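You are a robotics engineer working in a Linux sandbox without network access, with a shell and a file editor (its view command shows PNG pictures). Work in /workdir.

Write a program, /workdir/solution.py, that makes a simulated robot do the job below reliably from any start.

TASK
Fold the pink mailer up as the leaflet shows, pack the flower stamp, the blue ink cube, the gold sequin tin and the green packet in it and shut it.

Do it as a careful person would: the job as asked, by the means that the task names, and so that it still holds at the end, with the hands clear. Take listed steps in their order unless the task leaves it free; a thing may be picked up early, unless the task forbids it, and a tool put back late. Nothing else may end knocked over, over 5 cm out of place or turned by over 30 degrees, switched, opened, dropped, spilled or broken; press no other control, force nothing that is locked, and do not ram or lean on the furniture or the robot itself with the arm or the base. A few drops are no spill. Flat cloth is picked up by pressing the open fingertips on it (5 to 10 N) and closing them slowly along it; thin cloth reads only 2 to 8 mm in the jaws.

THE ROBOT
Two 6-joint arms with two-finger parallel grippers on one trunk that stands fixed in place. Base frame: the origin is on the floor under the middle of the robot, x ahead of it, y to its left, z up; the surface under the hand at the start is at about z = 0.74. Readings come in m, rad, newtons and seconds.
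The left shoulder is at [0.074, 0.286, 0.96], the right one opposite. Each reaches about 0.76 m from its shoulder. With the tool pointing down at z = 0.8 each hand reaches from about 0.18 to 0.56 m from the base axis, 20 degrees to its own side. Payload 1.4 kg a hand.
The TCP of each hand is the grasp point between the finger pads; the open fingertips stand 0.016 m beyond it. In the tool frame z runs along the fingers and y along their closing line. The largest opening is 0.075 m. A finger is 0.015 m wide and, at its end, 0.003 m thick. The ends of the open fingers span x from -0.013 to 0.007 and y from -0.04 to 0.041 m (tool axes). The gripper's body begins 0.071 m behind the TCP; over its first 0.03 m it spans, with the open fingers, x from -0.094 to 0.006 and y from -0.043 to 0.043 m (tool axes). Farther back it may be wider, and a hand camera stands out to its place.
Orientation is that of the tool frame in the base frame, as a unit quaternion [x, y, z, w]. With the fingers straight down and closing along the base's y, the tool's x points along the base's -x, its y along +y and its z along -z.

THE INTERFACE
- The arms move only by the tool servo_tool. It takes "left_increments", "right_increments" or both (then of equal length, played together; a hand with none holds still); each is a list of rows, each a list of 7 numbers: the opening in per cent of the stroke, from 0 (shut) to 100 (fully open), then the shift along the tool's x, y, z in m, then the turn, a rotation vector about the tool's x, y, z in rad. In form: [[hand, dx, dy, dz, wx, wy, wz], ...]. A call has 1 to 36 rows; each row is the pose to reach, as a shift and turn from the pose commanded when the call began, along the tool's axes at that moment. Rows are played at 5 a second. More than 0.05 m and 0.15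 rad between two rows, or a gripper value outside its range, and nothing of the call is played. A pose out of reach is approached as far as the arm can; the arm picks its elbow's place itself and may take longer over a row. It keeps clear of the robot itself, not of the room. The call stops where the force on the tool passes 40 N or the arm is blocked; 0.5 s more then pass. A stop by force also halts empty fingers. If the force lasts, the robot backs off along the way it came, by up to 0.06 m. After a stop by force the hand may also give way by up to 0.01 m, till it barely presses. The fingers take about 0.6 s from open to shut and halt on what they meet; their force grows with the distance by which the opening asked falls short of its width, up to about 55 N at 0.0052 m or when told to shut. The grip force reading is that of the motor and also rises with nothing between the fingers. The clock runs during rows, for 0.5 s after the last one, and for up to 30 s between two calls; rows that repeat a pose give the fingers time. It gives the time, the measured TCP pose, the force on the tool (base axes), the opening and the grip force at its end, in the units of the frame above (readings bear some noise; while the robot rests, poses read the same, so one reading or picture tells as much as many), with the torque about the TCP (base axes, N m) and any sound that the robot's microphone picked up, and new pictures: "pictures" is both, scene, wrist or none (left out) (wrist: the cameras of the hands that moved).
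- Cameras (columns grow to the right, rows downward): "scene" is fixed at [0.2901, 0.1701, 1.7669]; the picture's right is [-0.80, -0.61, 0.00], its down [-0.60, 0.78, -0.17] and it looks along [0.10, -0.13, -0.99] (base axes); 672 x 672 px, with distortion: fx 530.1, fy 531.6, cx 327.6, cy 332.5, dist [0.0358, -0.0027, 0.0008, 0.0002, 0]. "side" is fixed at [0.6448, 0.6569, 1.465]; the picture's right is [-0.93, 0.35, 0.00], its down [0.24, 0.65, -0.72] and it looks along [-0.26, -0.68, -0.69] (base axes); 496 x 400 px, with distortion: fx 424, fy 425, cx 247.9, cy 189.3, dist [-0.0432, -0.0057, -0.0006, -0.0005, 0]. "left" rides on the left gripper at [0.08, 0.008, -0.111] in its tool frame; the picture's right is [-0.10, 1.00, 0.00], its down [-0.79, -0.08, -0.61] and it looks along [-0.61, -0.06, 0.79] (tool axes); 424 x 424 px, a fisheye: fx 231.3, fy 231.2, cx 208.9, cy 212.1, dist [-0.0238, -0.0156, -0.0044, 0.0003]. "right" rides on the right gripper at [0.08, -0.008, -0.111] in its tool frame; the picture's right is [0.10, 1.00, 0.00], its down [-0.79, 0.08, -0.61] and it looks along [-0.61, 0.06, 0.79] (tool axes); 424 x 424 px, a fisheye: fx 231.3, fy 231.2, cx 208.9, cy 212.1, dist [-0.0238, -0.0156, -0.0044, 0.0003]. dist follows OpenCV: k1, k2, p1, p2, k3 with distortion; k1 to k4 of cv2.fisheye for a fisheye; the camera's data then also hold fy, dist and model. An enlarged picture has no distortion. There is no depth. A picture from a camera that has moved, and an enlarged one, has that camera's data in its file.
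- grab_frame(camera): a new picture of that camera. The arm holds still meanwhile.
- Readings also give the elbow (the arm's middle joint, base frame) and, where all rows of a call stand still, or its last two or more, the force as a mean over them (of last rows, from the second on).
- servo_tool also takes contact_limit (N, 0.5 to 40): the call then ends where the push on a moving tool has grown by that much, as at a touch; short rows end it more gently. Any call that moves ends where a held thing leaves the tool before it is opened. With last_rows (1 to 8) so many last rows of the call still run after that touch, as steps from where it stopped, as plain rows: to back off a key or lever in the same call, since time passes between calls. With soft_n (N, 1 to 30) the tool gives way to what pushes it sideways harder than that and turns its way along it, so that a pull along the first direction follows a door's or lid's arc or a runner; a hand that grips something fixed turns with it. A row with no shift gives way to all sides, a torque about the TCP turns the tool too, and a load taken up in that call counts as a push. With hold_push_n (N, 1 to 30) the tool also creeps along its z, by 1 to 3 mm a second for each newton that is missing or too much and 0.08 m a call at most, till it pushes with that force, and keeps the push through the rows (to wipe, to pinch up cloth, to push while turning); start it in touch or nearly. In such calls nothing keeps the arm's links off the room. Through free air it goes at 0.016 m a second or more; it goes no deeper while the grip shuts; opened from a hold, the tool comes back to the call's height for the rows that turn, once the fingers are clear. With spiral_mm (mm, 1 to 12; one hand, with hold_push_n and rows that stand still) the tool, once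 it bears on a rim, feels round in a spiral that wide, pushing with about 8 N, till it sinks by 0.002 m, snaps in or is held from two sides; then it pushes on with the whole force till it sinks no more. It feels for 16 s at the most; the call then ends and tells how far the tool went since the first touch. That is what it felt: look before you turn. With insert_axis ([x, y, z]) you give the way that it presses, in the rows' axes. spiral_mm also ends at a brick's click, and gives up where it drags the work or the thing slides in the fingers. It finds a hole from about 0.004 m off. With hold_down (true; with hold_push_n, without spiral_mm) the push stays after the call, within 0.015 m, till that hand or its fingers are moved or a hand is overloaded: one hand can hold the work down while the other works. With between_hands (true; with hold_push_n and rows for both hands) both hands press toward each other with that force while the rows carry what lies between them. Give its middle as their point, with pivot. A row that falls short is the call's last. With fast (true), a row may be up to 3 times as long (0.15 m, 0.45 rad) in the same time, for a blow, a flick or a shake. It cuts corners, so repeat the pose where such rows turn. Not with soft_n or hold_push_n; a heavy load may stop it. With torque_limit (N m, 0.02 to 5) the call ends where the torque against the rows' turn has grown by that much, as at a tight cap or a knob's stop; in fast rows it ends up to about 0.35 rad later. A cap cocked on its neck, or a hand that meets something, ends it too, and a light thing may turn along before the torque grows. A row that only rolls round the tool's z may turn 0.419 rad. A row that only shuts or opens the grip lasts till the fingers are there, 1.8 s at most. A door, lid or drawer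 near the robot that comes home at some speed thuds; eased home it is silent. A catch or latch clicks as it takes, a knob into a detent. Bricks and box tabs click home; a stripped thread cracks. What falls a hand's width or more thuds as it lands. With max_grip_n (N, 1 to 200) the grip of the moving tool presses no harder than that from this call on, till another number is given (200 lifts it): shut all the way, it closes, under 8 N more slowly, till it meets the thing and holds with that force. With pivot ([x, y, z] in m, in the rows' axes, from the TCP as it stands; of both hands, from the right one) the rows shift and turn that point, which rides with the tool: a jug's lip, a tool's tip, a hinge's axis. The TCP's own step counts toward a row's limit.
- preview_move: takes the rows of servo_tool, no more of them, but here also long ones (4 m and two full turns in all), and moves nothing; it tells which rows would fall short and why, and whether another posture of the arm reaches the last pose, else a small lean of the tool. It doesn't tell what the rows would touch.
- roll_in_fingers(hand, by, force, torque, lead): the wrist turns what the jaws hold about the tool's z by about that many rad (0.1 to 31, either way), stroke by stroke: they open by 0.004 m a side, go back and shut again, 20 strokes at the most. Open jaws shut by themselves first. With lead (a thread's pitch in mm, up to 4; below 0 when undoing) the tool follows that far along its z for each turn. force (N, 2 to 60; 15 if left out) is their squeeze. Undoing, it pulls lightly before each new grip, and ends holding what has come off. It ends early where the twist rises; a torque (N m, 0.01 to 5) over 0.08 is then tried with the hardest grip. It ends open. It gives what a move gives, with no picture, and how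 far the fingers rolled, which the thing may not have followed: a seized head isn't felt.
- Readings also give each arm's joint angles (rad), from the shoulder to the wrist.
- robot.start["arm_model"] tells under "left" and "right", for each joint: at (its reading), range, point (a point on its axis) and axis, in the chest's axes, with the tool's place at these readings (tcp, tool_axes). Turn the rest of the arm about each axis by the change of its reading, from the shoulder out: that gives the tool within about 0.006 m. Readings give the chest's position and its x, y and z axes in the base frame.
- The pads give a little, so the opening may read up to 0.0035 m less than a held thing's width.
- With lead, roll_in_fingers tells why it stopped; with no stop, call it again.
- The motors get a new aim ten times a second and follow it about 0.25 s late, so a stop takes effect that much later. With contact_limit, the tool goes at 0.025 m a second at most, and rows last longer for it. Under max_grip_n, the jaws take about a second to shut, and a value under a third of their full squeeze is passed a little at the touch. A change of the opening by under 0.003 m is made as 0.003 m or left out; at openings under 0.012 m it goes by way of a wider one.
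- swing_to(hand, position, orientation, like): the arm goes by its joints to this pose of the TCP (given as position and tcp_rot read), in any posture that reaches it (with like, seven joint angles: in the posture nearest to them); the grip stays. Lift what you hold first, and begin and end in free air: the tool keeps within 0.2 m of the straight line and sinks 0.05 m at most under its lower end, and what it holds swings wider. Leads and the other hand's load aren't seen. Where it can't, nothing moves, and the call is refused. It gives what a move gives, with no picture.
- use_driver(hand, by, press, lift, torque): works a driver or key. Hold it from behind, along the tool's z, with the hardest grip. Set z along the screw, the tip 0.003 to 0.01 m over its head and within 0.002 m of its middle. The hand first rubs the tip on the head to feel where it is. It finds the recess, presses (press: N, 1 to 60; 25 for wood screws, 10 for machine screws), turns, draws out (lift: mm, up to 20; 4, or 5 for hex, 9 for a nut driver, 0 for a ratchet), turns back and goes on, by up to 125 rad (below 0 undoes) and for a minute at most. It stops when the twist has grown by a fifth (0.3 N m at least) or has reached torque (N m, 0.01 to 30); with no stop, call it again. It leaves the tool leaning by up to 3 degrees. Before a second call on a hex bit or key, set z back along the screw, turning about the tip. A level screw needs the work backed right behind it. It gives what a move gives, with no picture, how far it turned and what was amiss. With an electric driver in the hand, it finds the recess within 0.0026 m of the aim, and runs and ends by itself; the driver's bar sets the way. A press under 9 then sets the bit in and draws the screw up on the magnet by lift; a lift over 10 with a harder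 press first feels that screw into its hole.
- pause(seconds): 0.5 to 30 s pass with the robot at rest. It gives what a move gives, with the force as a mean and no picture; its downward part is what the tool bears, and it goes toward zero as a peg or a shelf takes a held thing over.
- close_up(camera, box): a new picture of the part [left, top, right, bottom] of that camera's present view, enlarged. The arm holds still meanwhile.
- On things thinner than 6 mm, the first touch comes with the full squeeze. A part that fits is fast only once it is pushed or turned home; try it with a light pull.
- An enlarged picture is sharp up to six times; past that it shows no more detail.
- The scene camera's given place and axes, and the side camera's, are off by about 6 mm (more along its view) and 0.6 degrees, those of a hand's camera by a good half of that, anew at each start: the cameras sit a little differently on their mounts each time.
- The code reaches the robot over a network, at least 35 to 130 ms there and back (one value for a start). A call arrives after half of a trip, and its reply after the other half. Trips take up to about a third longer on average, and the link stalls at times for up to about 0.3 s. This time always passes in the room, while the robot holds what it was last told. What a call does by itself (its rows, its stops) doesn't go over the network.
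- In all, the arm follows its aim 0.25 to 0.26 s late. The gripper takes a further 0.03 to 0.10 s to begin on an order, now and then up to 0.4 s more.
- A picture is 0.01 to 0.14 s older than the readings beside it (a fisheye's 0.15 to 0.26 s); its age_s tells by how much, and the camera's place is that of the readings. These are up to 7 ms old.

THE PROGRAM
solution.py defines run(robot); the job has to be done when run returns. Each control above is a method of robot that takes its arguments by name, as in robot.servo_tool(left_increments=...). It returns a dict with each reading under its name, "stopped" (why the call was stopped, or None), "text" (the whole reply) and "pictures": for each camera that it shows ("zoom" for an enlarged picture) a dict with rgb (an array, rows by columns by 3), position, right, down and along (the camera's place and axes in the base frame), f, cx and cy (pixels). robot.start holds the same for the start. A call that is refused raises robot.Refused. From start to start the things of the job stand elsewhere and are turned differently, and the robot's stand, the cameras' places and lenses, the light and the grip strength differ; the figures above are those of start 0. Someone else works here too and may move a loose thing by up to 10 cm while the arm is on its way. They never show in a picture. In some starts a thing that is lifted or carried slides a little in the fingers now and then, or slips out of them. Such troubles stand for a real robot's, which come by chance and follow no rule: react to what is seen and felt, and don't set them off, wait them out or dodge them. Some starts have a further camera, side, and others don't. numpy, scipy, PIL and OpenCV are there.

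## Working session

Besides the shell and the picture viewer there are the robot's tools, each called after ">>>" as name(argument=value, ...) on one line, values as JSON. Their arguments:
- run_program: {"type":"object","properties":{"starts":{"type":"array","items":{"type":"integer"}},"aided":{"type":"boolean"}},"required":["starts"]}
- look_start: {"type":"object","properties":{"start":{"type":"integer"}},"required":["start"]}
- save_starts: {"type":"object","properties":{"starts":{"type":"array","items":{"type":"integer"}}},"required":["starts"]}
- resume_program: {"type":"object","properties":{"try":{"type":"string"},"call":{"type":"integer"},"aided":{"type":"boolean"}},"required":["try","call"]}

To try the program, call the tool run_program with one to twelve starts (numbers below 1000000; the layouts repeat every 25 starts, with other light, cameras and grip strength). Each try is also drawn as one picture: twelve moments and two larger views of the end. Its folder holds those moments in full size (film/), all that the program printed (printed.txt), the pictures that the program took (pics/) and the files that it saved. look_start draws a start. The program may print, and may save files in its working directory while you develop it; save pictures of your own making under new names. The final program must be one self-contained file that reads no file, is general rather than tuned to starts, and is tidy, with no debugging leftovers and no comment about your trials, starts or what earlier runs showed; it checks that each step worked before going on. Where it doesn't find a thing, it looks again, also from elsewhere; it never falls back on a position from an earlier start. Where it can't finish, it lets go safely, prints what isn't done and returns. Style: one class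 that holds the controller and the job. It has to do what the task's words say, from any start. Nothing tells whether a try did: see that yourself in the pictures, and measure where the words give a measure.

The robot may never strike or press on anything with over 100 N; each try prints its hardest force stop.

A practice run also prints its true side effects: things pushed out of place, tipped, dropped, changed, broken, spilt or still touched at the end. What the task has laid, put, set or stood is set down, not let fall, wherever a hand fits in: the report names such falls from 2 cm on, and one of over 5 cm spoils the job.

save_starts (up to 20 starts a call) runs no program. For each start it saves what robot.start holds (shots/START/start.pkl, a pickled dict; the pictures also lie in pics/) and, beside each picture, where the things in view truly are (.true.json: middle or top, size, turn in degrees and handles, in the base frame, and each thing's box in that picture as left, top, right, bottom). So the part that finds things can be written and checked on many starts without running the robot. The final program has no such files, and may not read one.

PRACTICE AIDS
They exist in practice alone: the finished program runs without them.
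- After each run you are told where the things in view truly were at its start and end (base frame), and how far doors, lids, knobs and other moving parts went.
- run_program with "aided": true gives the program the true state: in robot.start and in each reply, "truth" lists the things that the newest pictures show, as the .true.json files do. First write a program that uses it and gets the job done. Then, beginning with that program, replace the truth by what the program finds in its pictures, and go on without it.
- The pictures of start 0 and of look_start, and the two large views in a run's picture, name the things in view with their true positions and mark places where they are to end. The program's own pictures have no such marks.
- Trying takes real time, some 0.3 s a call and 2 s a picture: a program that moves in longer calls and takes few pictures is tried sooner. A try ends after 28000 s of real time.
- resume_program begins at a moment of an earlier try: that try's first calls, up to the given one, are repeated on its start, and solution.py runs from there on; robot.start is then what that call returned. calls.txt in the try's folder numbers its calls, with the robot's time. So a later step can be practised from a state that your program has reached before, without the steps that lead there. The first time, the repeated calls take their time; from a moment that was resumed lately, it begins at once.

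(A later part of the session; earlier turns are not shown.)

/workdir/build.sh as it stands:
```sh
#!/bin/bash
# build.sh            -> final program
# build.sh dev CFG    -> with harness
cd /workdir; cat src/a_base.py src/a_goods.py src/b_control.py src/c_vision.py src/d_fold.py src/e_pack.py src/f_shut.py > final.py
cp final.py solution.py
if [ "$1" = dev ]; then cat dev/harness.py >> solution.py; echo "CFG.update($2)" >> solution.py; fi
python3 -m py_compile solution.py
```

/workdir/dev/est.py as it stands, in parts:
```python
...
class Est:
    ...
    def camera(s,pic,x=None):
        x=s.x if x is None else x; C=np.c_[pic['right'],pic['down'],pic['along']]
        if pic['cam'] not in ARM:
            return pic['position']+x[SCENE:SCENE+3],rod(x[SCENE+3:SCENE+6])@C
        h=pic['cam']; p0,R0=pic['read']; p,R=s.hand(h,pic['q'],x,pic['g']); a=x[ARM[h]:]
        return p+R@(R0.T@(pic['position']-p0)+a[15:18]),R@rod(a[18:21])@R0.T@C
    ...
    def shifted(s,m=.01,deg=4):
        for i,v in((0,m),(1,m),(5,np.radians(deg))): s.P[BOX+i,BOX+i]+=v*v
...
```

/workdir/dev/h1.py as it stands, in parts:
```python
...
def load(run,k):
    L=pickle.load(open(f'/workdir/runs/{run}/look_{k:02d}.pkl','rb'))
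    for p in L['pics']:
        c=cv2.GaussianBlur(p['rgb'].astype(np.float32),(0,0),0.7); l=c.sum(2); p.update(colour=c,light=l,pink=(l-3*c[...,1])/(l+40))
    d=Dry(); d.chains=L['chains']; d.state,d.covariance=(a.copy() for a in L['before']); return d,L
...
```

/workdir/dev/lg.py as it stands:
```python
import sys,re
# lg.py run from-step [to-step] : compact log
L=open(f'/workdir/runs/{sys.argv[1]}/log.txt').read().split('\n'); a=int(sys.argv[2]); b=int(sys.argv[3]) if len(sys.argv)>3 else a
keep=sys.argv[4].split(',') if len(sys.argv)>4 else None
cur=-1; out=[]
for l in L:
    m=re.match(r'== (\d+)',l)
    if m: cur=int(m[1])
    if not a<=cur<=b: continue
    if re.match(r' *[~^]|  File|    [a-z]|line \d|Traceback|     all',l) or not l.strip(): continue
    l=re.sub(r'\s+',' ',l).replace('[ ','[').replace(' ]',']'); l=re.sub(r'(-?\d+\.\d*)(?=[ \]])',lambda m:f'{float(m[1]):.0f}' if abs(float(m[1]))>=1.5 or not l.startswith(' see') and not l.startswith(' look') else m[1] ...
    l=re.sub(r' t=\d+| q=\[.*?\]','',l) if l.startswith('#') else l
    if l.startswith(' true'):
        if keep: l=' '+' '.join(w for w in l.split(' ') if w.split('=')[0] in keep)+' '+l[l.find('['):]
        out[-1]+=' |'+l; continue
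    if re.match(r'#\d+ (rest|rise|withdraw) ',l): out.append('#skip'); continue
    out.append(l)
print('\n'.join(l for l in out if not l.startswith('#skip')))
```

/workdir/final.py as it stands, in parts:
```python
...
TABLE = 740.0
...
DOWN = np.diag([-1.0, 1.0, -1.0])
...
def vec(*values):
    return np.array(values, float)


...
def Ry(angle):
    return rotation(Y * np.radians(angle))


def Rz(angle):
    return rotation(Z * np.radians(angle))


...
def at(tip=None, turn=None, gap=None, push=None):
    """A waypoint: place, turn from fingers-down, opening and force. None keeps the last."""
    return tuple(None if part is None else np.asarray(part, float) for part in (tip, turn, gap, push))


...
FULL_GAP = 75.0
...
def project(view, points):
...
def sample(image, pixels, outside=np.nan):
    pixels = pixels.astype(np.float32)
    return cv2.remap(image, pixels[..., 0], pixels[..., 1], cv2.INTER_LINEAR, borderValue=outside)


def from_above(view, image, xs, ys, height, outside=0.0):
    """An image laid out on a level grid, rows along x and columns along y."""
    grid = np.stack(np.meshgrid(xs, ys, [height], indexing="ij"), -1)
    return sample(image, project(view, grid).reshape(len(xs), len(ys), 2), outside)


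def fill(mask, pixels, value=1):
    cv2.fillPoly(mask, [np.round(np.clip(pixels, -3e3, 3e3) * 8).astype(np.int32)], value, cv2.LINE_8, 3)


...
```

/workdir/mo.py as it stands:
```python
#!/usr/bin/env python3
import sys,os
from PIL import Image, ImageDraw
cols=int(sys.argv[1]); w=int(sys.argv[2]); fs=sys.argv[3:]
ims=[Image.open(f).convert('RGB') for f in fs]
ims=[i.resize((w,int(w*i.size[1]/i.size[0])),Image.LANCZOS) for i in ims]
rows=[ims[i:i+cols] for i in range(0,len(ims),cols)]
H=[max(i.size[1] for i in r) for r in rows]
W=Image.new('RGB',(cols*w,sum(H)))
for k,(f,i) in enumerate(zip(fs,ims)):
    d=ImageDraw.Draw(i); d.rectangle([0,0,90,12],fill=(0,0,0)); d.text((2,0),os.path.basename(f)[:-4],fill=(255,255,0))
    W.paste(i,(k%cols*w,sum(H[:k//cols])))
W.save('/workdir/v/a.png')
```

View /workdir/v/a.png

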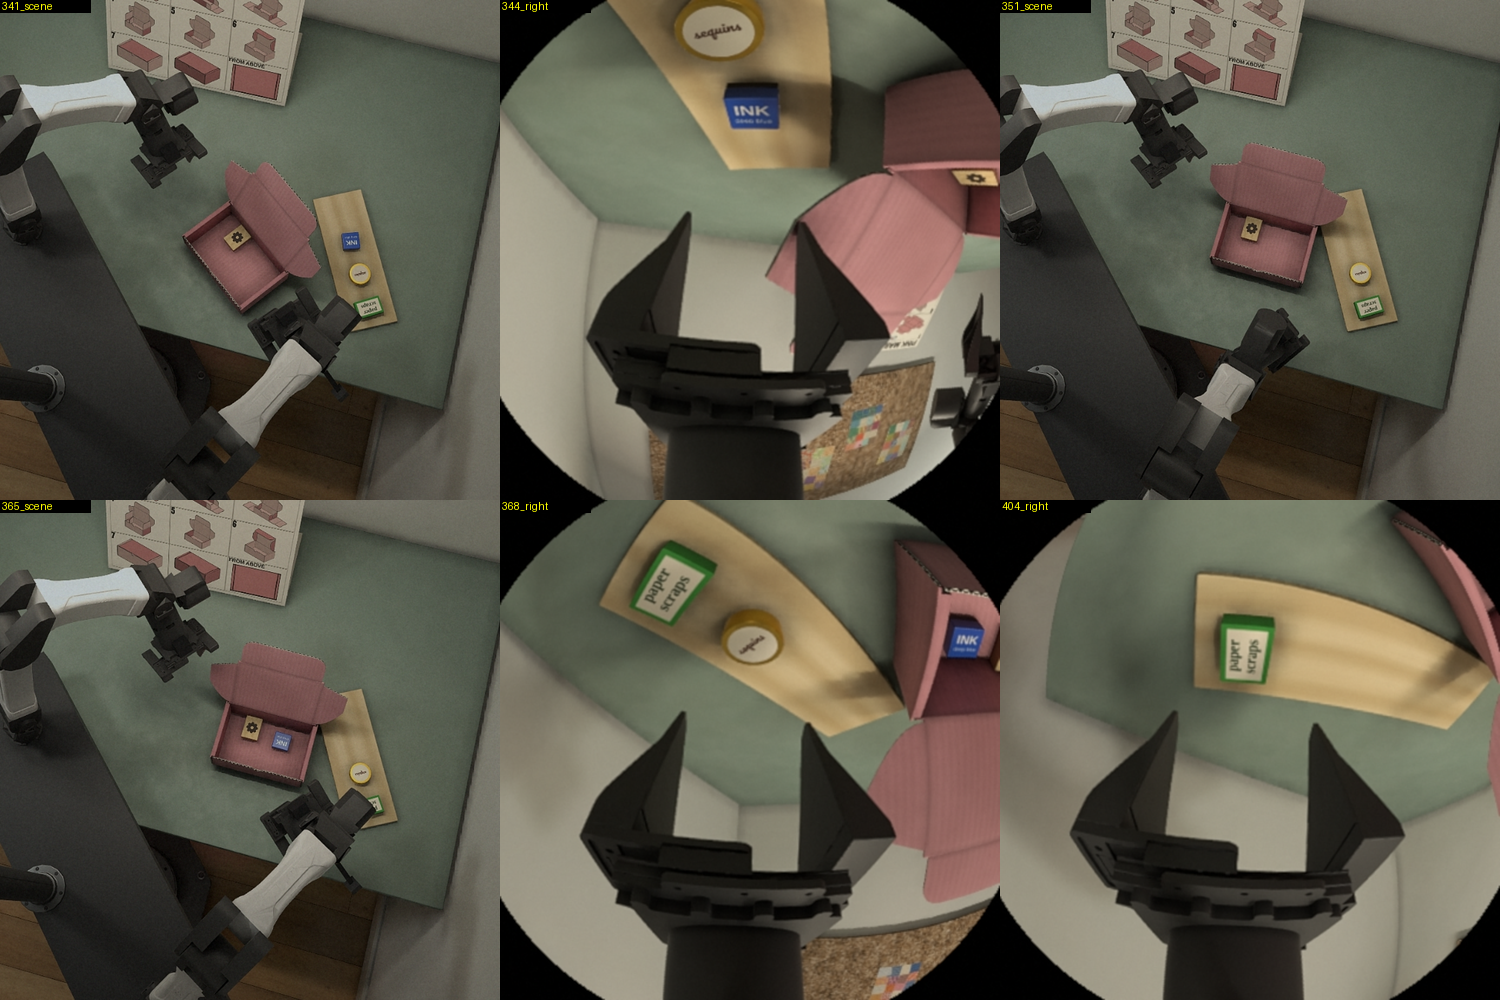

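```bash
cd /workdir && python3 dev/lg.py 101_start11 13 13 | cut -c1-150 | tail -16; for s in 0 1 4 5 9 10 12 13 14; do echo -n "S$s: "; sed -n '/== 9/,$p' runs/101_start$s/log.txt | grep -o "look[0-9]* #[0-9]* share=[0-9.]* box=\[[^]]*\]" | sed 's/.*box=//' | tr -s ' ' | tr '\n' ' '; echo; done; python3 dev/lg.py 101_start5 13 13 | cut -c1-150
```

```text
 see green packet #373 right 0.84 [604 -169 749] 165 d=[3 1.] dyaw=-2 foot=0.749 tilt=0 age=0 0.3s
#375 approach r tip=[-66 -246 91] err=[1 2 -2] rot=0 F=[1 -1 -0] gap=75
#376 pick r tip=[-66 -246 15] err=[0 2 1] rot=0 F=[-2 0 0] gap=75
#377 pick r tip=[-67 -246 14] err=[-0 2 0] rot=0 F=[-0 1 1] gap=35
#378 pick r tip=[-67 -246 41] err=[-0 2 -3] rot=0 F=[-0 0 0] gap=35
#379 put_in r tip=[-25 -230 45] err=[0 -0 0] rot=0 F=[-1 1 -1] gap=35
 look20 #382 share=0.86 box=[477 53 45] d=[3 0.9 0.1] tilt=0.0 
#383 put_in r tip=[-12 -33 95] err=[-0 1 -0] rot=0 F=[-2 0 0] gap=35
#384 put_in r tip=[-12 -33 34] err=[-1 1 1] rot=0 F=[0 -1 1] gap=35
#385 set_down r tip=[-17 -32 23] err=[4 2 4] rot=1 F=[1 -0 5] gap=35
#386 set_down r tip=[-17 -32 20] err=[4 2 7] rot=1 F=[-2 0 8] gap=35
#387 set_down r tip=[-16 -32 14] err=[4 2 7] rot=1 F=[-3 1 7] gap=35
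#388 set_down r tip=[-17 -33 13] err=[4 1 8] rot=1 F=[-3 0 11] gap=35
#389 set_down r tip=[-20 -32 7] err=[1 2 3] rot=0 F=[1 0 6] gap=45
#391 put_in r tip=[-24 -99 115] err=[1 1 -0] rot=0 F=[-3 2 -0] gap=45
 see green packet #393 scene 0.80 [488 20 743] 45 d=[2 2] dyaw=0 foot=0.743 tilt=21 age=0 0.3s
S0: [405.2 61.3 8.1] [403.8 61.6 8. ] [408.2 63.7 7.5] [408.4 64.5 7.8] [409.8 64.4 7.7] [414. 69.1 7.9] [416.6 67.2 7.7] [416.4 70.1 7.5] [416.5 70. 7.4] [424.5 71. 6.9] 
S1: [403.6 61.4 7.8] [403.4 60.9 7.9] [407.8 63.8 7.6] [411.4 65.5 7.9] [411.6 65.6 7.9] [414.6 68.4 8.1] [416.2 68.5 8. ] [415.6 71.9 7.7] [415.1 70.8 7.7] [416.3 70.1 7.4] 
S4: [404.6 60.6 7.8] [404.2 60.1 7.9] [409.1 62.1 7.7] [411.1 63.8 7.7] [410.9 63.6 7.6] [413.5 64.5 7.4] [413.8 63.3 7.1] [413.5 66.7 7.1] [413.5 66.1 7. ] [416.1 64.4 6.7] 
S5: [402.2 58. 8.3] [401.5 57.8 8.2] [404.5 60.7 8. ] [404. 61.3 8. ] [414.6 57.9 14.3] [416.3 38.6 14.4] [416.6 38.7 14.3] [416.6 38.8 14.2] [419.5 38.4 13.8] [418.8 42.2 13.7] [418.8 42.8 13.7] [420.6 40.7 13.1] 
S9: [402.1 66.3 7.6] [401.9 66.2 7.5] [407.5 69.8 7.2] [407.5 69.1 7.1] [409.8 69.8 7.1] [410.1 70.1 7.1] [417.2 51.6 7.3] [417.5 50.9 6.8] [417.2 53.9 6.9] [417.1 54.3 6.6] [422.4 55.9 5.2] 
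S10: [401.6 61.2 8.1] [401.2 61.3 8.2] [404.6 63.3 7.8] [405.6 64.2 8.2] [405. 64.3 8.1] [408.7 68.7 8.8] [412. 69.8 8.4] [413.7 73.4 8.5] [413.9 73.2 8.3] [413. 72.2 7.7] 
S12: [402.8 62.2 8. ] [402.6 62.2 7.9] [406.8 65.4 7.3] [408.4 66.3 7.6] [408.2 66.4 7.6] [414.8 52.1 8.1] [416.2 53.3 7.9] [416.1 56.4 7.9] [415.9 56.7 7.8] [416.7 55.4 7.5] 
S13: [402.2 61.7 7.9] [402.2 61.8 7.9] [404.3 62.8 7.9] [404.4 62.9 7.9] [404.2 63.2 7.9] [404.2 63.2 8. ] [404.3 63.1 8. ] [406.4 65.2 8.7] [409.4 64.8 8.5] [409.6 67.6 8.5] [409.9 67.7 8. ] [423.3 68.6 4.5] 
S14: [405.1 64.3 7.6] [405.2 63.8 7.6] [407. 66. 6.8] [407.7 66. 7. ] [407.1 66.2 7. ] [408.3 68.6 7.1] [410.5 70.1 6.6] [410.1 71.4 6.5] [410.4 72.8 6.6] [410. 71.7 6.2] 
== 13 packing the green packet @328 t=540 real=837
 see green packet #329 scene 0.72 [503 -115 749] 5 d=[5 0.] dyaw=-1 foot=0.749 tilt=0 age=0 0.3s
#331 approach r tip=[74 -188 81] err=[0 0 1] rot=0 F=[-2 -0 1] gap=75
 see green packet #332 right 0.86 [508 -113 749] 5 d=[10 2] dyaw=-1 foot=0.749 tilt=0 age=0 0.3s
#334 approach r tip=[80 -188 88] err=[1 -0 -1] rot=0 F=[0 -1 -1] gap=75
#335 pick r tip=[81 -187 15] err=[2 0 2] rot=0 F=[0 -0 1] gap=75
#336 pick r tip=[81 -187 14] err=[2 0 0] rot=0 F=[1 0 1] gap=35
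#337 pick r tip=[78 -187 40] err=[-0 0 -3] rot=0 F=[-0 0 -0] gap=35
#338 put_in r tip=[-25 -199 44] err=[-0 1 -1] rot=0 F=[0 0 -0] gap=35
 look20 #341 share=0.88 box=[415 58 14] d=[8 0.9 0.3] tilt=0.0 LT=90/80
#342 put_in r tip=[-12 -34 95] err=[-1 0 -0] rot=0 F=[-2 -2 1] gap=35
#343 put_in r tip=[-11 -33 33] err=[-0 1 -0] rot=0 F=[-0 -0 1] gap=35
#344 set_down r tip=[-20 -34 18] err=[1 0 -1] rot=0 F=[0 -0 1] gap=35
#345 set_down r tip=[-20 -34 12] err=[1 0 0] rot=0 F=[-0 -0 -0] gap=35
#346 set_down r tip=[-20 -34 7] err=[1 0 0] rot=0 F=[1 0 2] gap=35
#347 set_down r tip=[-21 -34 6] err=[0 -0 2] rot=0 F=[-0 -0 5] gap=35
#348 set_down r tip=[-19 -33 6] err=[2 1 2] rot=0 F=[0 1 5] gap=45
#350 put_in r tip=[-25 -104 115] err=[0 -4 0] rot=0 F=[2 0 0] gap=45
 see green packet #352 scene 0.92 [399 18 743] 15 d=[6 0.7] dyaw=0 foot=0.743 tilt=0 age=0 0.3s
```

```bash
cd /workdir && for s in 9 12 0 13; do python3 dev/lg.py 101_start$s 14 14 | cut -c1-150 | head -16; grep "look.*lid=" runs/101_start$s/log.txt | head -3 | tail -2 | cut -c1-150; done; grep -n -A1 "look20" runs/101_start5/log.txt | cut -c1-250
```

```text
== 14 the right wing @381 t=593 real=905
#382 stand_on_side r tip=[-1 -110 67] err=[-1 -1 1] rot=0 F=[-1 0 0] gap=16
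#383 stand_on_side r tip=[-0 -93 67] err=[-0 -0 0] rot=0 F=[1 -0 -0] gap=16
#384 lean r tip=[-0 -92 58] err=[0 0 -0] rot=0 F=[3 -1 7] gap=16
#385 lean r tip=[-1 -92 56] err=[-1 1 -3] rot=1 F=[3 -2 13] gap=17
#386 lean r tip=[-2 -92 54] err=[-2 1 -4] rot=1 F=[4 -1 14] gap=17
#387 lean r tip=[-2 -92 54] err=[-2 1 -4] rot=1 F=[5 -2 17] gap=17
#388 hold_lid l tip=[101 41 160] err=[1 -1 -1] rot=0 F=[0 -1 1] gap=60
#389 pinch l tip=[90 41 164] err=[-10 -1 3] rot=4 F=[-0 0 4] gap=3
#390 fold_wing l tip=[49 41 169] err=[-2 -1 1] rot=0 F=[-1 -2 -1] gap=2
#392 fold_wing r tip=[74 -121 141] err=[-0 1 1] rot=0 F=[1 -0 1] gap=0
#393 fold_wing r tip=[39 -52 137] err=[3 -1 1] rot=0 F=[-3 -1 1] gap=0
#395 fold_wing r tip=[18 -170 133] err=[1 2 -1] rot=0 F=[0 -0 0] gap=0
#396 fold_wing l tip=[63 42 172] err=[2 -0 4] rot=1 F=[-2 0 -0] gap=2
#397 release l tip=[63 42 172] err=[2 0 3] rot=1 F=[-0 -0 -0] gap=32
 look22 #402 share=0.84 box=[417 52 7] d=[-12 -0.4 0.3] tilt=0.0 lid=-0 RW=98/92
  look16 #251 share=0.79 box=[402.1  66.3   7.6] d=[-10.9   0.3   0.6] tilt=0.0 lid=-22
  look22 #402 share=0.84 box=[417.2  51.6   7.3] d=[-11.8  -0.4   0.3] tilt=0.0 lid=-0 RW=98/92
== 14 the right wing @368 t=586 real=851
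#369 stand_on_side r tip=[1 -110 68] err=[1 -1 1] rot=0 F=[0 -0 -0] gap=16
#370 stand_on_side r tip=[-1 -93 66] err=[-1 -0 -1] rot=0 F=[1 -0 -0] gap=16
#371 lean r tip=[-0 -93 58] err=[-0 0 -0] rot=1 F=[3 -2 6] gap=16
#372 lean r tip=[-1 -92 56] err=[-1 1 -3] rot=1 F=[2 -3 14] gap=17
#373 hold_lid l tip=[96 43 162] err=[-1 1 -1] rot=0 F=[2 -0 -0] gap=60
#374 pinch l tip=[88 42 164] err=[-9 0 2] rot=3 F=[-1 1 -0] gap=2
#375 fold_wing l tip=[49 42 168] err=[-1 0 -0] rot=0 F=[-2 -0 -1] gap=2
#377 fold_wing r tip=[72 -122 138] err=[-2 -0 -3] rot=0 F=[1 0 -0] gap=0
#378 fold_wing r tip=[38 -52 138] err=[1 -1 1] rot=0 F=[-1 -2 0] gap=0
#380 fold_wing r tip=[18 -172 135] err=[2 0 1] rot=0 F=[-2 0 1] gap=0
#381 fold_wing l tip=[64 41 171] err=[2 -1 2] rot=1 F=[-1 0 1] gap=2
#382 release l tip=[63 41 170] err=[1 -1 1] rot=0 F=[1 -1 1] gap=32
 look21 #387 share=0.87 box=[415 52 8] d=[-3 0.1 0.1] tilt=0.0 lid=2 RW=99/92
  look16 #257 share=0.91 box=[402.8  62.2   8. ] d=[-2.2  0.2  0. ] tilt=0.0 lid=-20
  look21 #387 share=0.87 box=[414.8  52.1   8.1] d=[-3.2  0.1  0.1] tilt=0.0 lid=2 RW=99/92
== 14 the right wing @368 t=579 real=864
#369 stand_on_side r tip=[-0 -109 66] err=[-0 0 -0] rot=0 F=[1 1 1] gap=16
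#370 stand_on_side r tip=[-0 -94 66] err=[-0 -1 -1] rot=0 F=[-0 -0 0] gap=16
#371 lean r tip=[-0 -93 58] err=[-0 -0 -1] rot=0 F=[-1 0 8] gap=16
#372 lean r tip=[0 -93 56] err=[0 0 -2] rot=1 F=[2 -0 13] gap=17
#373 lean r tip=[0 -93 56] err=[0 0 -3] rot=1 F=[2 -0 14] gap=17
#374 lean r tip=[1 -93 55] err=[1 -1 -3] rot=1 F=[2 0 14] gap=17
#375 lean r tip=[0 -93 54] err=[0 0 -5] rot=1 F=[2 0 19] gap=18
#376 hold_lid l tip=[104 41 158] err=[-0 -1 -1] rot=0 F=[-2 1 -1] gap=60
#377 pinch l tip=[92 41 164] err=[-13 -1 4] rot=5 F=[-1 1 4] gap=2
#378 fold_wing l tip=[49 41 169] err=[-2 -1 1] rot=0 F=[-1 1 -0] gap=2
#380 fold_wing r tip=[74 -121 142] err=[0 1 1] rot=0 F=[0 -1 -1] gap=0
#381 fold_wing r tip=[38 -52 137] err=[2 -1 1] rot=0 F=[-1 -2 -0] gap=0
#383 fold_wing r tip=[17 -173 134] err=[0 -1 -0] rot=0 F=[-2 -0 -1] gap=0
#384 fold_wing l tip=[62 42 169] err=[1 -0 0] rot=1 F=[-2 -0 -1] gap=2
#385 release l tip=[62 42 169] err=[0 0 0] rot=0 F=[-0 -0 0] gap=32
  look16 #257 share=0.79 box=[405.2  61.3   8.1] d=[ 5.2 -2.7  0.1] tilt=0.0 lid=-25
  look21 #390 share=0.77 box=[414.   69.1   7.9] d=[ 5.  -1.9 -0.1] tilt=0.0 lid=1 RW=95/90
== 14 the right wing @389 t=616 real=864
#390 stand_on_side r tip=[-0 -110 68] err=[-0 -1 1] rot=0 F=[-0 -1 -0] gap=16
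#391 stand_on_side r tip=[-1 -93 66] err=[-1 -1 -0] rot=0 F=[1 -2 -1] gap=16
#392 lean r tip=[-1 -93 58] err=[-1 -0 -0] rot=1 F=[3 -0 6] gap=17
#393 lean r tip=[-1 -93 56] err=[-1 0 -3] rot=1 F=[4 -1 13] gap=17
#394 lean r tip=[-2 -92 55] err=[-2 0 -4] rot=0 F=[2 -2 16] gap=17
#395 hold_lid l tip=[100 42 162] err=[-0 0 1] rot=0 F=[1 0 0] gap=60
#396 pinch l tip=[89 42 163] err=[-12 0 2] rot=4 F=[-1 1 1] gap=2
#397 fold_wing l tip=[49 41 168] err=[-2 -1 0] rot=0 F=[-2 0 -0] gap=2
#399 fold_wing r tip=[73 -120 139] err=[-1 2 -2] rot=0 F=[2 0 -0] gap=0
#400 fold_wing r tip=[39 -53 138] err=[3 -2 1] rot=0 F=[-1 -2 1] gap=0
#402 fold_wing r tip=[17 -173 136] err=[0 -1 2] rot=0 F=[0 0 0] gap=0
#403 fold_wing l tip=[60 42 168] err=[-1 0 -1] rot=0 F=[-1 -0 -0] gap=2
#404 release l tip=[60 42 168] err=[-1 0 -0] rot=0 F=[-1 0 -1] gap=32
 look23 #409 share=0.89 box=[406 65 9] d=[-2 2 0.7] tilt=0.0 lid=0 RW=95/90
  look16 #256 share=0.90 box=[402.2  61.7   7.9] d=[-0.8  1.7 -0.1] tilt=0.0 lid=-22
  look23 #409 share=0.89 box=[406.4  65.2   8.7] d=[-1.6  2.2  0.7] tilt=0.0 lid=0 RW=95/90
342:  look20 #341 share=0.88 box=[414.6  57.9  14.3] d=[7.6 0.9 0.3] tilt=0.0 LT=90/80
343-     all front=92 back=90 lid=-27 LFE=90 LBE=90/90 LO=90/90 LT=90/80 LI=90 RFE=90/90 RBE=90/90 RO=90/90 RT=90/90 RI=90/89 3.1s
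```

```bash
cd /workdir && ls runs/101_start7/pics/*.png | tail -42 | head -16 | xargs -n1 basename | tr '\n' ' '; echo; python3 - <<'E'
import re,glob
rows=[]
for f in sorted(glob.glob('runs/10[01]_start*/log.txt')):
    L=[l for l in open(f) if re.match(r'#\d+ t=\S+ pick ',l)]
    for l in L:
        g=float(re.search(r'gap=(\S+)',l)[1]); 
        tip=[float(x) for x in re.search(r'tip=\[(.*?)\]',l)[1].split()]
        if g>55.5 and tip[2]<30:
            e=[float(x) for x in re.search(r'err=\[(.*?)\]',l)[1].split()]; F=[float(x) for x in re.search(r'F=\[(.*?)\]',l)[1].split()]
            rows.append((round(F[2],1),e[2],f[5:16]))
rows.sort(); print(len(rows),rows[-10:],rows[:3])
E
cat dev/g3.py | head -40; cat dev/dry2.py | head -40
```

```text
336_scene.png 337_left.png 338_right.png 349_scene.png 350_scene.png 353_right.png 367_scene.png 368_left.png 369_right.png 370_scene.png 371_right.png 372_left.png 375_scene.png 376_right.png 377_left.png 380_scene.png 
76 [(1.1, 1.0, '100_start1/'), (1.2, 0.5, '101_start9/'), (1.3, 1.2, '100_start2/'), (1.4, 0.3, '101_start1/'), (1.5, -0.3, '100_start5/'), (1.7, 4.1, '101_start11'), (3.0, 1.5, '101_start9/'), (4.2, 2.6, '101_start11'), (4.3, 1.4, '101_start12'), (18.4, 9.9, '101_start7/')] [(-0.4, -0.5, '101_start0/'), (-0.4, 0.6, '101_start4/'), (-0.4, 1.4, '101_start10')]
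exec(open('/workdir/final.py').read())
import pickle,json,glob,time,sys
np.set_printoptions(precision=1,suppress=True)
R={n:[] for n in GOODS}; F={n:[] for n in GOODS}
t0=time.time()
for k in range(25):
    st=pickle.load(open(f'/workdir/shots/{k}/start.pkl','rb'))
    T={a['name']:a for f in glob.glob(f'/workdir/shots/{k}/**/*.true.json',recursive=True) for a in json.load(open(f))['things']}
    for cam in sys.argv[1:]:
        if cam not in st['pictures']: continue
        p=st['pictures'][cam]; v=dict(p,place=1000*np.array(p['position']),axes=np.c_[p['right'],p['down'],p['along']])
        v['tints']=tints(cv2.GaussianBlur(p['rgb'].astype(np.float32),(0,0),.7))
        sc={a['name']:a for f in glob.glob(f'/workdir/shots/{k}/**/*{cam}.true.json',recursive=True) for a in json.load(open(f))['things']}
        for n,g in GOODS.items():
            f=locate(v,g,WHOLE_TABLE,100)
            if n not in T: continue
            d=f.place[:2]-1000*np.array(T[n]['centre'][:2]); per=90 if 'ink' in n else 180
            dy=(f.yaw-T[n]['yaw']+per/2)%per-per/2 if 'tin' not in n else 0
            ok=np.linalg.norm(d)<30
            (R if ok else F)[n].append(f'{f.share:.2f}'+(f'/{dy:.0f}' if ok and abs(dy)>6 else '')+('' if f.place[2]==749 or not ok else f'z{f.place[2]:.0f}')+('' if ('box' in sc.get(n,{}))==ok else '*')+f'({k})'*bool(ok and (f.share<.65 or abs(dy)>8) or not ok and f.share>.55))
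for n in GOODS: print(n,'\n  right',*sorted(R[n]),'\n  false',*sorted(F[n]))
print(time.time()-t0)
import sys,pickle,collections
exec(open('/workdir/final.py').read())
np.set_printoptions(precision=1, suppress=True, linewidth=170)
class Fake:
    start=pickle.load(open('/workdir/shots/12/start.pkl','rb'))
class Dry(Packer):
    def __init__(s): Packer.__init__(s,Fake()); s.worst=collections.defaultdict(lambda:[0,999]); s.astray=set()
    def play(s,poses,options): pass
    def call(s,*a,**k): return {}
    def read_joints(s,h): return s.joints.get(h,Packer.read_joints(s,h))
    def check_grip(s,*a): pass
    def borne(s,h): return 0 if sys._getframe(1).f_code.co_name!='lean' else 50
    def lock_side(s,h): Packer.lock_side(s,h); return True
    def look(s,**loose):
        f=sys._getframe(1).f_code.co_name
        if f=='raise_wing' and loose: s.assume_angles({'left_wing':20})
        if f=='crease_front': s.assume_angles({'front':32})
        if f=='fold_ears' and loose: s.assume_angles({'back':70})
    def commands(s,hand,rows):
        f=sys._getframe(1)
        while f.f_code.co_name in('go','together','travel','<dictcomp>','pinch','bear_on','lean'): f=f.f_back
        key=f.f_code.co_name+':'+hand[0]; q=s.joints[hand]
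        for tip,turn,gap,push in rows:
            q,short,askew=s.solve(hand,tip,turn,q); w=s.worst[key]; w[0]=max(w[0],askew if short<4 else 99); w[1]=min(w[1],(tip-190*turn[:,2])[0])
        return [(None,None,0)],q
    def report(s): return ' '.join(f'{k}={a:.0f}'+(f'/x{x:.0f}' if x<205 else '') for k,(a,x) in s.worst.items() if a>3 or x<205)
def trial(flat,fold,pack,first,last,start=None):
    d=Dry(); d.places=dict(flat=vec(*flat),fold=vec(*fold),pack=vec(*pack)); d.assume_place(vec(*(start or (flat if first<=3 else fold if first<=9 else pack))))
    if first>3: d.assume_angles(dict(front=32,back=88,lid=-19))
    if first>9: d.assume_angles(dict(front=90,back=90))
    d.rest(*HANDS); d.worst.clear(); d.joints={h:d.solve(h,*d.aim(h),vec(0,.7,1.6,.9,1.57,0))[0] for h in HANDS}
    try:
        for t,_,f,*a in d.steps()[first:last]:
            if not t.startswith('packing'): f(*a)
    except RuntimeError as e: return 'ERR '+str(e)+' '+d.report()
    return d.report()
if __name__=='__main__':
    print('all',trial((380,120,8),(410,120,5),(405,60,8),3,99))
    for flat in[(320,120,8),(320,200,8),(320,120,28),(320,200,28),(390,110,-4),(390,200,-4),(390,200,28)]: print('flat',flat,trial(flat,(410,120,5),(405,60,8),3,4))
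    for fold in[(395,110,-5),(395,110,15),(395,200,-5),(395,200,15),(420,110,-5),(420,110,15),(420,200,-5),(420,200,15),(435,120,7)]: print('fold',fold,trial((370,fold[1],8),fold,(405,60,8),3,10))
```

```bash
cd /workdir && python3 mo.py 3 480 runs/101_start7/pics/353_right.png runs/101_start7/pics/375_scene.png runs/101_start7/pics/376_right.png runs/101_start7/pics/370_scene.png runs/101_start7/pics/371_right.png runs/101_start7/pics/381_right.png
```

```text
(no output)
```

View /workdir/v/a.png

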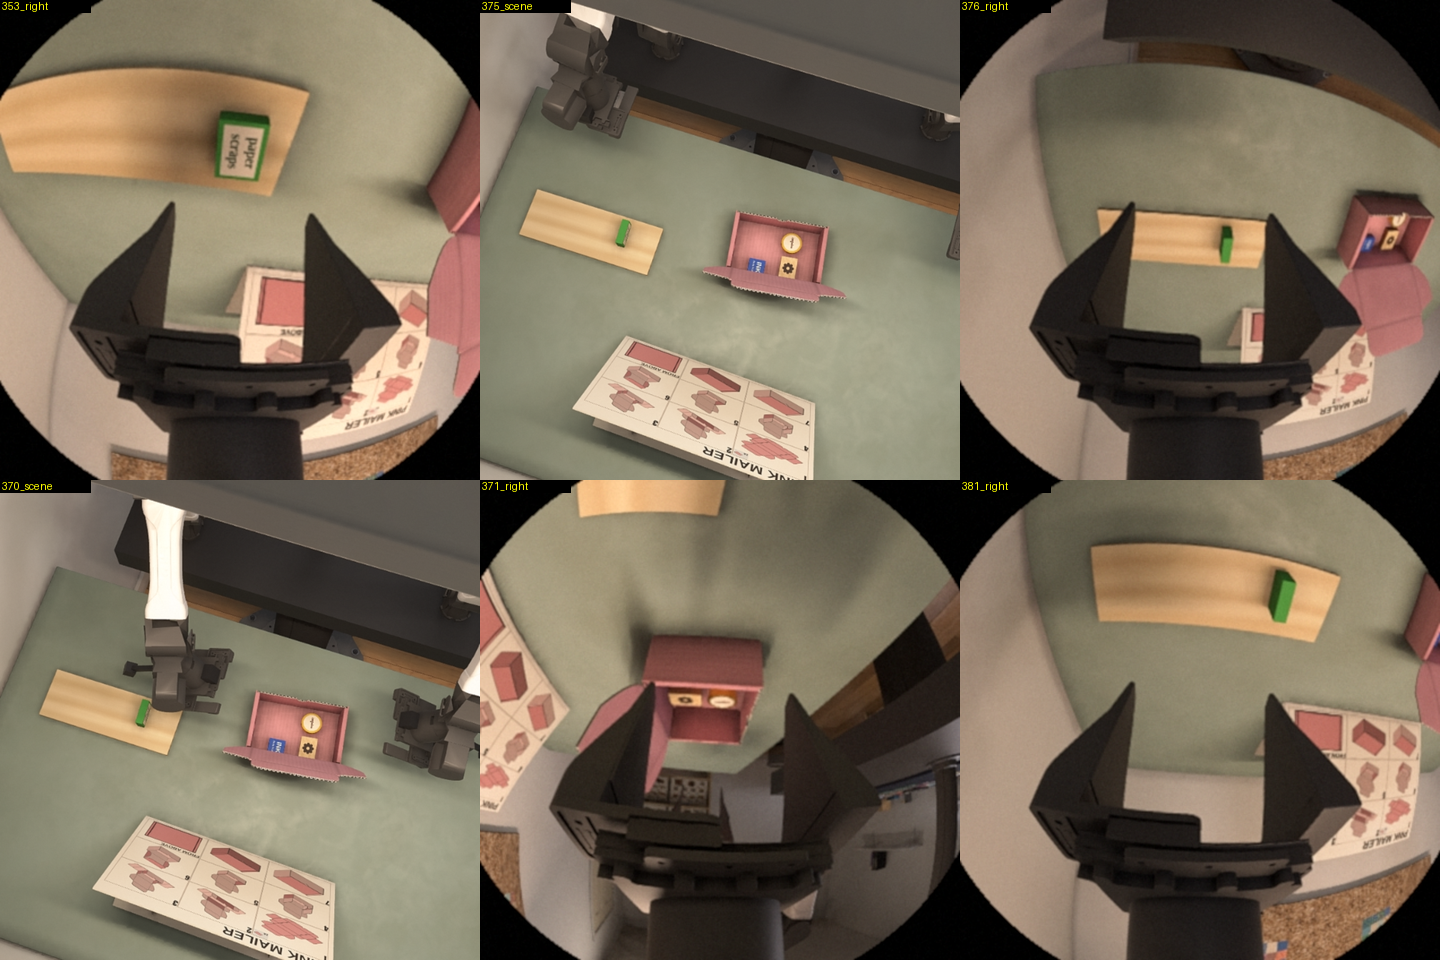

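```bash
cd /workdir && cat dev/ed.py && cp -r src src_101 && cat > src/a_goods.py <<'E'


# --------------------------------------------------------------- the goods

# Colours are log(red / green), log(blue / green) and half the log of the lightness.
BLUE, LETTERS, GREEN, GOLD = (-0.24, 0.48, -0.13), (-0.1, 0.25, 0.05), (-0.3, -0.65, -0.18), (0.25, -0.65, -0.08)
WOOD, FLOWER, LABEL = (0.19, -0.33, 0.12), (0.28, -0.36, -0.5), (0.09, -0.17, 0.16)
SUPPORTS = {9.0: (0.19, -0.33, -0.03), 0.0: (-0.03, -0.14, -0.15), 3.0: (0.39, -0.03, -0.08)}
SHADE = (0.06, -0.08, -0.35)


def oblong(length, width):
    return vec((1, 1, 0), (-1, 1, 0), (-1, -1, 0), (1, -1, 0)) * (length / 2, width / 2, 0)


def disc(width):
    return np.array([Rz(angle) @ X * width / 2 for angle in range(0, 360, 15)])


def posed(height, *marks):
    """One way a good can lie: its height, and the shapes and colours of its body and print from above."""
    body = marks[0][0]
    return SimpleNamespace(height=height, marks=marks, size=np.ptp(body, axis=0)[:2], round=len(body) > 4)


def good(row, column, *marks, height=17.0):
    """A thing to pack: its slot in the box, its looks when upright, and when it has fallen on an edge or its face."""
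    upright, colour = posed(height, *marks), marks[0][1]
    on_edge = [posed(tall, (oblong(long, height), colour)) for long, tall in set(itertools.permutations(upright.size))]
    return SimpleNamespace(row=row, column=column, pitch=40 if row > 0 else 15,
                           upright=upright, fallen=on_edge + [posed(height, marks[0])])


GOODS = {
    "flower stamp": good(1, 1, (oblong(50, 36), WOOD), (disc(21), FLOWER), (disc(6), WOOD)),
    "blue ink cube": good(1, -1, (oblong(36, 36), BLUE), (disc(22), LETTERS)),
    "gold sequin tin": good(-1, 1, (disc(46), GOLD), (disc(35), LABEL)),
    "green packet": good(-1, -1, (oblong(54, 36), GREEN), (oblong(46, 28), LABEL)),
}


def tints(colour):
    red, green, blue = np.log(colour + 8).transpose(2, 0, 1)
    return np.dstack([red - green, blue - green, (red + green + blue) / 6])


def likeness(shape, yaw, support, foot, pitch):
    """How a good looks on the level of its top, where its foot appears shifted."""
    half = int((np.hypot(*shape.size) / 2 + 1) / pitch)
    image = np.full((6 * half + 3, 6 * half + 3, 3), SUPPORTS[support], np.float32)
    marks = [(outline @ Rz(yaw).T, colour) for outline, colour in shape.marks]
    body, colour = marks[0]
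    for outline, colour in [(np.vstack([body, body + foot]), np.add(colour, SHADE))] + marks:
        pixels = outline[:, 1::-1] * 3 / pitch + 3 * half + 1
        fill(image, cv2.convexHull(pixels.astype(np.float32))[:, 0], tuple(colour))
    return cv2.GaussianBlur(cv2.resize(image, None, fx=1 / 3, fy=1 / 3, interpolation=cv2.INTER_AREA), (0, 0), 2.4 / pitch)


def match_good(view, shape, support, middle, reach, pitch, yaws):
    """The place around middle where a good fits a view best, with the share of its looks that is seen there."""
    xs, ys = (middle[i] + np.arange(-reach - 36, reach + 37, pitch) for i in range(2))
    above = cv2.GaussianBlur(from_above(view, view["tints"], xs, ys, TABLE + support + shape.height), (0, 0), 1.2 / pitch)
    foot = (view["place"] - middle) * (1, 1, 0) * shape.height / (view["place"][2] - TABLE - support)
    models = [likeness(shape, yaw, support, foot, pitch) for yaw in yaws]
    half = len(models[0]) // 2
    mean, square = (cv2.blur(image, models[0].shape[:2])[half:-half, half:-half] for image in (above, above ** 2))
    off_colour = ((mean - models[0].mean((0, 1)))[..., :2] ** 2).sum(2)
    spread = np.sqrt((square - mean ** 2).sum(2) + 0.3 * off_colour + 0.003)
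    scores = np.array([cv2.matchTemplate(above, model, cv2.TM_CCOEFF) / np.sqrt(model.var((0, 1)).sum())
                       for model in models]) / spread / (2 * half + 1) ** 2
    k, i, j = np.unravel_index(scores.argmax(), scores.shape)
    return SimpleNamespace(share=scores[k, i, j], shape=shape, yaw=yaws[k],
                           place=vec(xs[i + half], ys[j + half], TABLE + support))


def support_at(view, place):
    """The height of what lies round a place, told by its colour."""
    ring = sample(view["tints"], project(view, place + disc(80))[None], 0.0)[0]
    return min(SUPPORTS, key=lambda support: np.median(np.linalg.norm((ring - SUPPORTS[support])[:, :2], axis=1)))


def locate(view, shape, middles, reach=100):
    """The best fit of a good within reach of any of some places."""
    rough = [match_good(view, shape, support, middle, reach, 3.0, range(0, 180, 20))
             for middle in middles for support in SUPPORTS]
    rough.sort(key=lambda one: -one.share)
    return max((match_good(view, shape, support_at(view, one.place), one.place, 18, 1.0, range(0, 180, 5))
                for one in rough[:3]), key=lambda one: one.share)


def hand_clearance(tip, turn, gap, points):
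    """How far some points stay from the blocks that make up fingers, gripper and camera."""
    blocks = [((-20, 6), gap / 2 + 6, (0, 29)), ((-60, 6), gap / 2 + 12, (29, 42)), ((-92, 6), gap / 2 + 16, (42, 87)),
              ((-94, 35), 43, (87, 235)), ((0, 107), 25, (118, 140))]
    local = (points - tip) @ turn * (1, 1, -1)
    return min(np.maximum(vec(xs[0], -y, zs[0]) - local, local - vec(xs[1], y, zs[1])).max(1).min()
               for xs, y, zs in blocks)


WHOLE_TABLE = [vec(x, y, TABLE) for x in (240, 430, 620) for y in range(-500, 600, 190)]
ASIDE = {"left": at((300, 400, 980), DOWN, FULL_GAP), "right": at((280, -330, 980), DOWN, FULL_GAP)}
AHEAD = {"left": at((460, 400, 940), Ry(-15) @ DOWN, FULL_GAP), "right": at((470, -350, 940), Ry(-15) @ DOWN, FULL_GAP)}
E
./build.sh; cat > dev/g9.py <<'E'
exec(open('/workdir/final.py').read())
import json,sys,time
from PIL import Image
np.set_printoptions(precision=0,suppress=True)
def view(f):
    p=json.load(open(f[:-4]+'.json')); v=dict(p,place=1000*np.array(p['position']),axes=np.c_[p['right'],p['down'],p['along']])
    v['tints']=tints(cv2.GaussianBlur(np.array(Image.open(f).convert('RGB')).astype(np.float32),(0,0),.7)); return v
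if __name__=='__main__':
  for f in sys.argv[1:]:
    v=view(f); print(f)
    mids=[m for m in WHOLE_TABLE if 'scene' in f or np.linalg.norm((m-v['place'])[:2])<330]
    for n,g in GOODS.items():
        print('  ',n[:6],*(f"{s.size.astype(int)}x{s.height:.0f} {r.share:.2f}{r.place}" for s in [g.upright]+g.fallen for r in [locate(v,s,mids)]))
E
python3 dev/g9.py runs/101_start7/pics/{370_scene,375_scene,376_right,381_right}.png runs/101_start11/pics/365_scene.png runs/101_start5/pics/0{2,3}*_scene.png
```

```text
import glob
def rep(old,new):
    hits=[p for p in glob.glob('/workdir/src/*.py') if old in open(p).read()]
    assert len(hits)==1,(old,hits); s=open(hits[0]).read(); assert s.count(old)==1,(old,s.count(old)); open(hits[0],'w').write(s.replace(old,new))
def between(a,b,new):
    hits=[p for p in glob.glob('/workdir/src/*.py') if a in open(p).read()]
    assert len(hits)==1,(a,hits); s=open(hits[0]).read(); i=s.index(a); j=s.index(b,i) if b else len(s); open(hits[0],'w').write(s[:i]+new+s[j:])
runs/101_start7/pics/370_scene.png
   flower [50 36]x17 0.78[431. 102. 743.] [50 17]x36 0.53[ 510. -463.  740.] [36 17]x50 0.48[ 246. -275.  740.] [50 36]x17 0.63[375.  94. 743.]
   blue i [36 36]x17 0.71[447.  37. 743.] [36 17]x36 0.82[446.  36. 743.] [36 36]x17 0.74[446.  36. 743.]
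   gold s [46 46]x17 0.87[375.  94. 743.] [46 17]x46 0.43[187. 359. 740.] [46 46]x17 0.54[374.  94. 743.]
   green  [54 36]x17 0.49[370.  98. 743.] [54 17]x36 0.81[ 471. -264.  749.] [36 17]x54 0.67[ 464. -262.  749.] [54 36]x17 0.57[ 468. -266.  749.]
runs/101_start7/pics/375_scene.png
   flower [50 36]x17 0.78[431. 102. 743.] [50 17]x36 0.53[ 511. -463.  740.] [36 17]x50 0.36[ 481. -287.  749.] [50 36]x17 0.63[375.  94. 743.]
   blue i [36 36]x17 0.71[447.  37. 743.] [36 17]x36 0.82[446.  36. 743.] [36 36]x17 0.74[446.  36. 743.]
   gold s [46 46]x17 0.86[375.  94. 743.] [46 17]x46 0.53[ 186. -331.  740.] [46 46]x17 0.53[374.  94. 743.]
   green  [54 36]x17 0.49[370.  98. 743.] [54 17]x36 0.84[ 471. -264.  749.] [36 17]x54 0.68[ 464. -262.  749.] [54 36]x17 0.62[ 468. -265.  749.]
runs/101_start7/pics/376_right.png
   flower [50 36]x17 0.38[ 150. -416.  740.] [50 17]x36 0.35[325.   3. 743.] [36 17]x50 0.37[ 109. -482.  740.] [50 36]x17 0.50[ 406. -323.  749.]
   blue i [36 36]x17 0.18[ 120. -180.  740.] [36 17]x36 0.29[ 135. -186.  740.] [36 36]x17 0.18[ 125. -182.  740.]
   gold s [46 46]x17 0.27[ 151. -444.  740.] [46 17]x46 0.58[ 148. -348.  740.] [46 46]x17 0.39[128. -85. 740.]
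   green  [54 36]x17 0.45[ 440. -240.  749.] [54 17]x36 0.92[ 427. -258.  749.] [36 17]x54 0.90[ 419. -263.  749.] [54 36]x17 0.64[ 441. -253.  749.]
runs/101_start7/pics/381_right.png
   flower [50 36]x17 0.24[ 469. -449.  749.] [50 17]x36 0.33[ 338. -474.  740.] [36 17]x50 0.36[ 340. -462.  740.] [50 36]x17 0.36[ 346. -394.  740.]
   blue i [36 36]x17 0.21[ 161. -131.  740.] [36 17]x36 0.28[  92. -127.  740.] [36 36]x17 0.17[ 162. -131.  740.]
   gold s [46 46]x17 0.43[ 496. -463.  740.] [46 17]x46 0.51[ 438. -269.  749.] [46 46]x17 0.31[ 444. -262.  749.]
   green  [54 36]x17 0.49[ 465. -241.  749.] [54 17]x36 0.93[ 440. -268.  749.] [36 17]x54 0.87[ 440. -273.  749.] [54 36]x17 0.70[ 447. -263.  749.]
runs/101_start11/pics/365_scene.png
   flower [50 36]x17 0.75[473. 104. 743.] [50 17]x36 0.59[704.  38. 740.] [36 17]x50 0.64[ 223. -265.  740.] [50 36]x17 0.68[473. 104. 743.]
   blue i [36 36]x17 0.78[515.  46. 743.] [36 17]x36 0.46[517.  49. 743.] [36 36]x17 0.72[515.  46. 743.]
   gold s [46 46]x17 0.79[624. -98. 749.] [46 17]x46 0.72[ 222. -259.  740.] [46 46]x17 0.45[471. 102. 743.]
   green  [54 36]x17 0.43[628. -93. 749.] [54 17]x36 0.37[628.  21. 740.] [36 17]x54 0.40[612.  20. 749.] [54 36]x17 0.46[473. 104. 743.]
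runs/101_start5/pics/021_scene.png
   flower [50 36]x17 0.82[ 522. -356.  749.] [50 17]x36 0.39[ 507. -353.  749.] [36 17]x50 0.46[189. 297. 740.] [50 36]x17 0.59[186. 349. 740.]
   blue i [36 36]x17 0.91[ 519. -283.  749.] [36 17]x36 0.83[ 519. -283.  749.] [36 36]x17 0.91[ 519. -284.  749.]
   gold s [46 46]x17 0.86[ 517. -208.  749.] [46 17]x46 0.35[ 202. -213.  740.] [46 46]x17 0.53[ 186. -103.  740.]
   green  [54 36]x17 0.91[ 515. -134.  749.] [54 17]x36 0.43[489. 277. 743.] [36 17]x54 0.47[487. 274. 743.] [54 36]x17 0.37[ 515. -133.  749.]
runs/101_start5/pics/024_scene.png
   flower [50 36]x17 0.82[ 522. -356.  749.] [50 17]x36 0.39[ 507. -353.  749.] [36 17]x50 0.46[189. 297. 740.] [50 36]x17 0.59[186. 349. 740.]
   blue i [36 36]x17 0.91[ 519. -283.  749.] [36 17]x36 0.83[ 519. -283.  749.] [36 36]x17 0.91[ 519. -284.  749.]
   gold s [46 46]x17 0.86[ 517. -208.  749.] [46 17]x46 0.35[ 202. -213.  740.] [46 46]x17 0.53[ 186. -102.  740.]
   green  [54 36]x17 0.91[ 515. -134.  749.] [54 17]x36 0.43[489. 277. 743.] [36 17]x54 0.47[ 516. -116.  740.] [54 36]x17 0.37[ 515. -133.  749.]
runs/101_start5/pics/027_scene.png
   flower [50 36]x17 0.82[ 522. -356.  749.] [50 17]x36 0.39[ 507. -353.  749.] [36 17]x50 0.57[ 509. -352.  749.] [50 36]x17 0.63[186. 383. 740.]
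   blue i [36 36]x17 0.91[ 519. -283.  749.] [36 17]x36 0.83[ 519. -283.  749.] [36 36]x17 0.91[ 519. -284.  749.]
   gold s [46 46]x17 0.87[ 517. -208.  749.] [46 17]x46 0.52[ 186. -169.  740.] [46 46]x17 0.52[186. 379. 740.]
   green  [54 36]x17 0.91[ 515. -134.  749.] [54 17]x36 0.35[ 508. -118.  740.] [36 17]x54 0.47[ 516. -116.  740.] [54 36]x17 0.37[ 515. -133.  749.]
runs/101_start5/pics/035_scene.png
   flower [50 36]x17 0.81[ 522. -356.  749.] [50 17]x36 0.39[ 507. -353.  749.] [36 17]x50 0.42[ 326. -179.  740.] [50 36]x17 0.56[187. 351. 740.]
   blue i [36 36]x17 0.90[ 519. -283.  749.] [36 17]x36 0.83[ 519. -283.  749.] [36 36]x17 0.91[ 519. -284.  749.]
   gold s [46 46]x17 0.87[ 517. -208.  749.] [46 17]x46 0.51[ 187. -195.  740.] [46 46]x17 0.54[ 186. -203.  740.]
   green  [54 36]x17 0.87[ 515. -134.  749.] [54 17]x36 0.34[ 508. -116.  740.] [36 17]x54 0.46[ 516. -116.  740.] [54 36]x17 0.34[ 515. -134.  749.]
```

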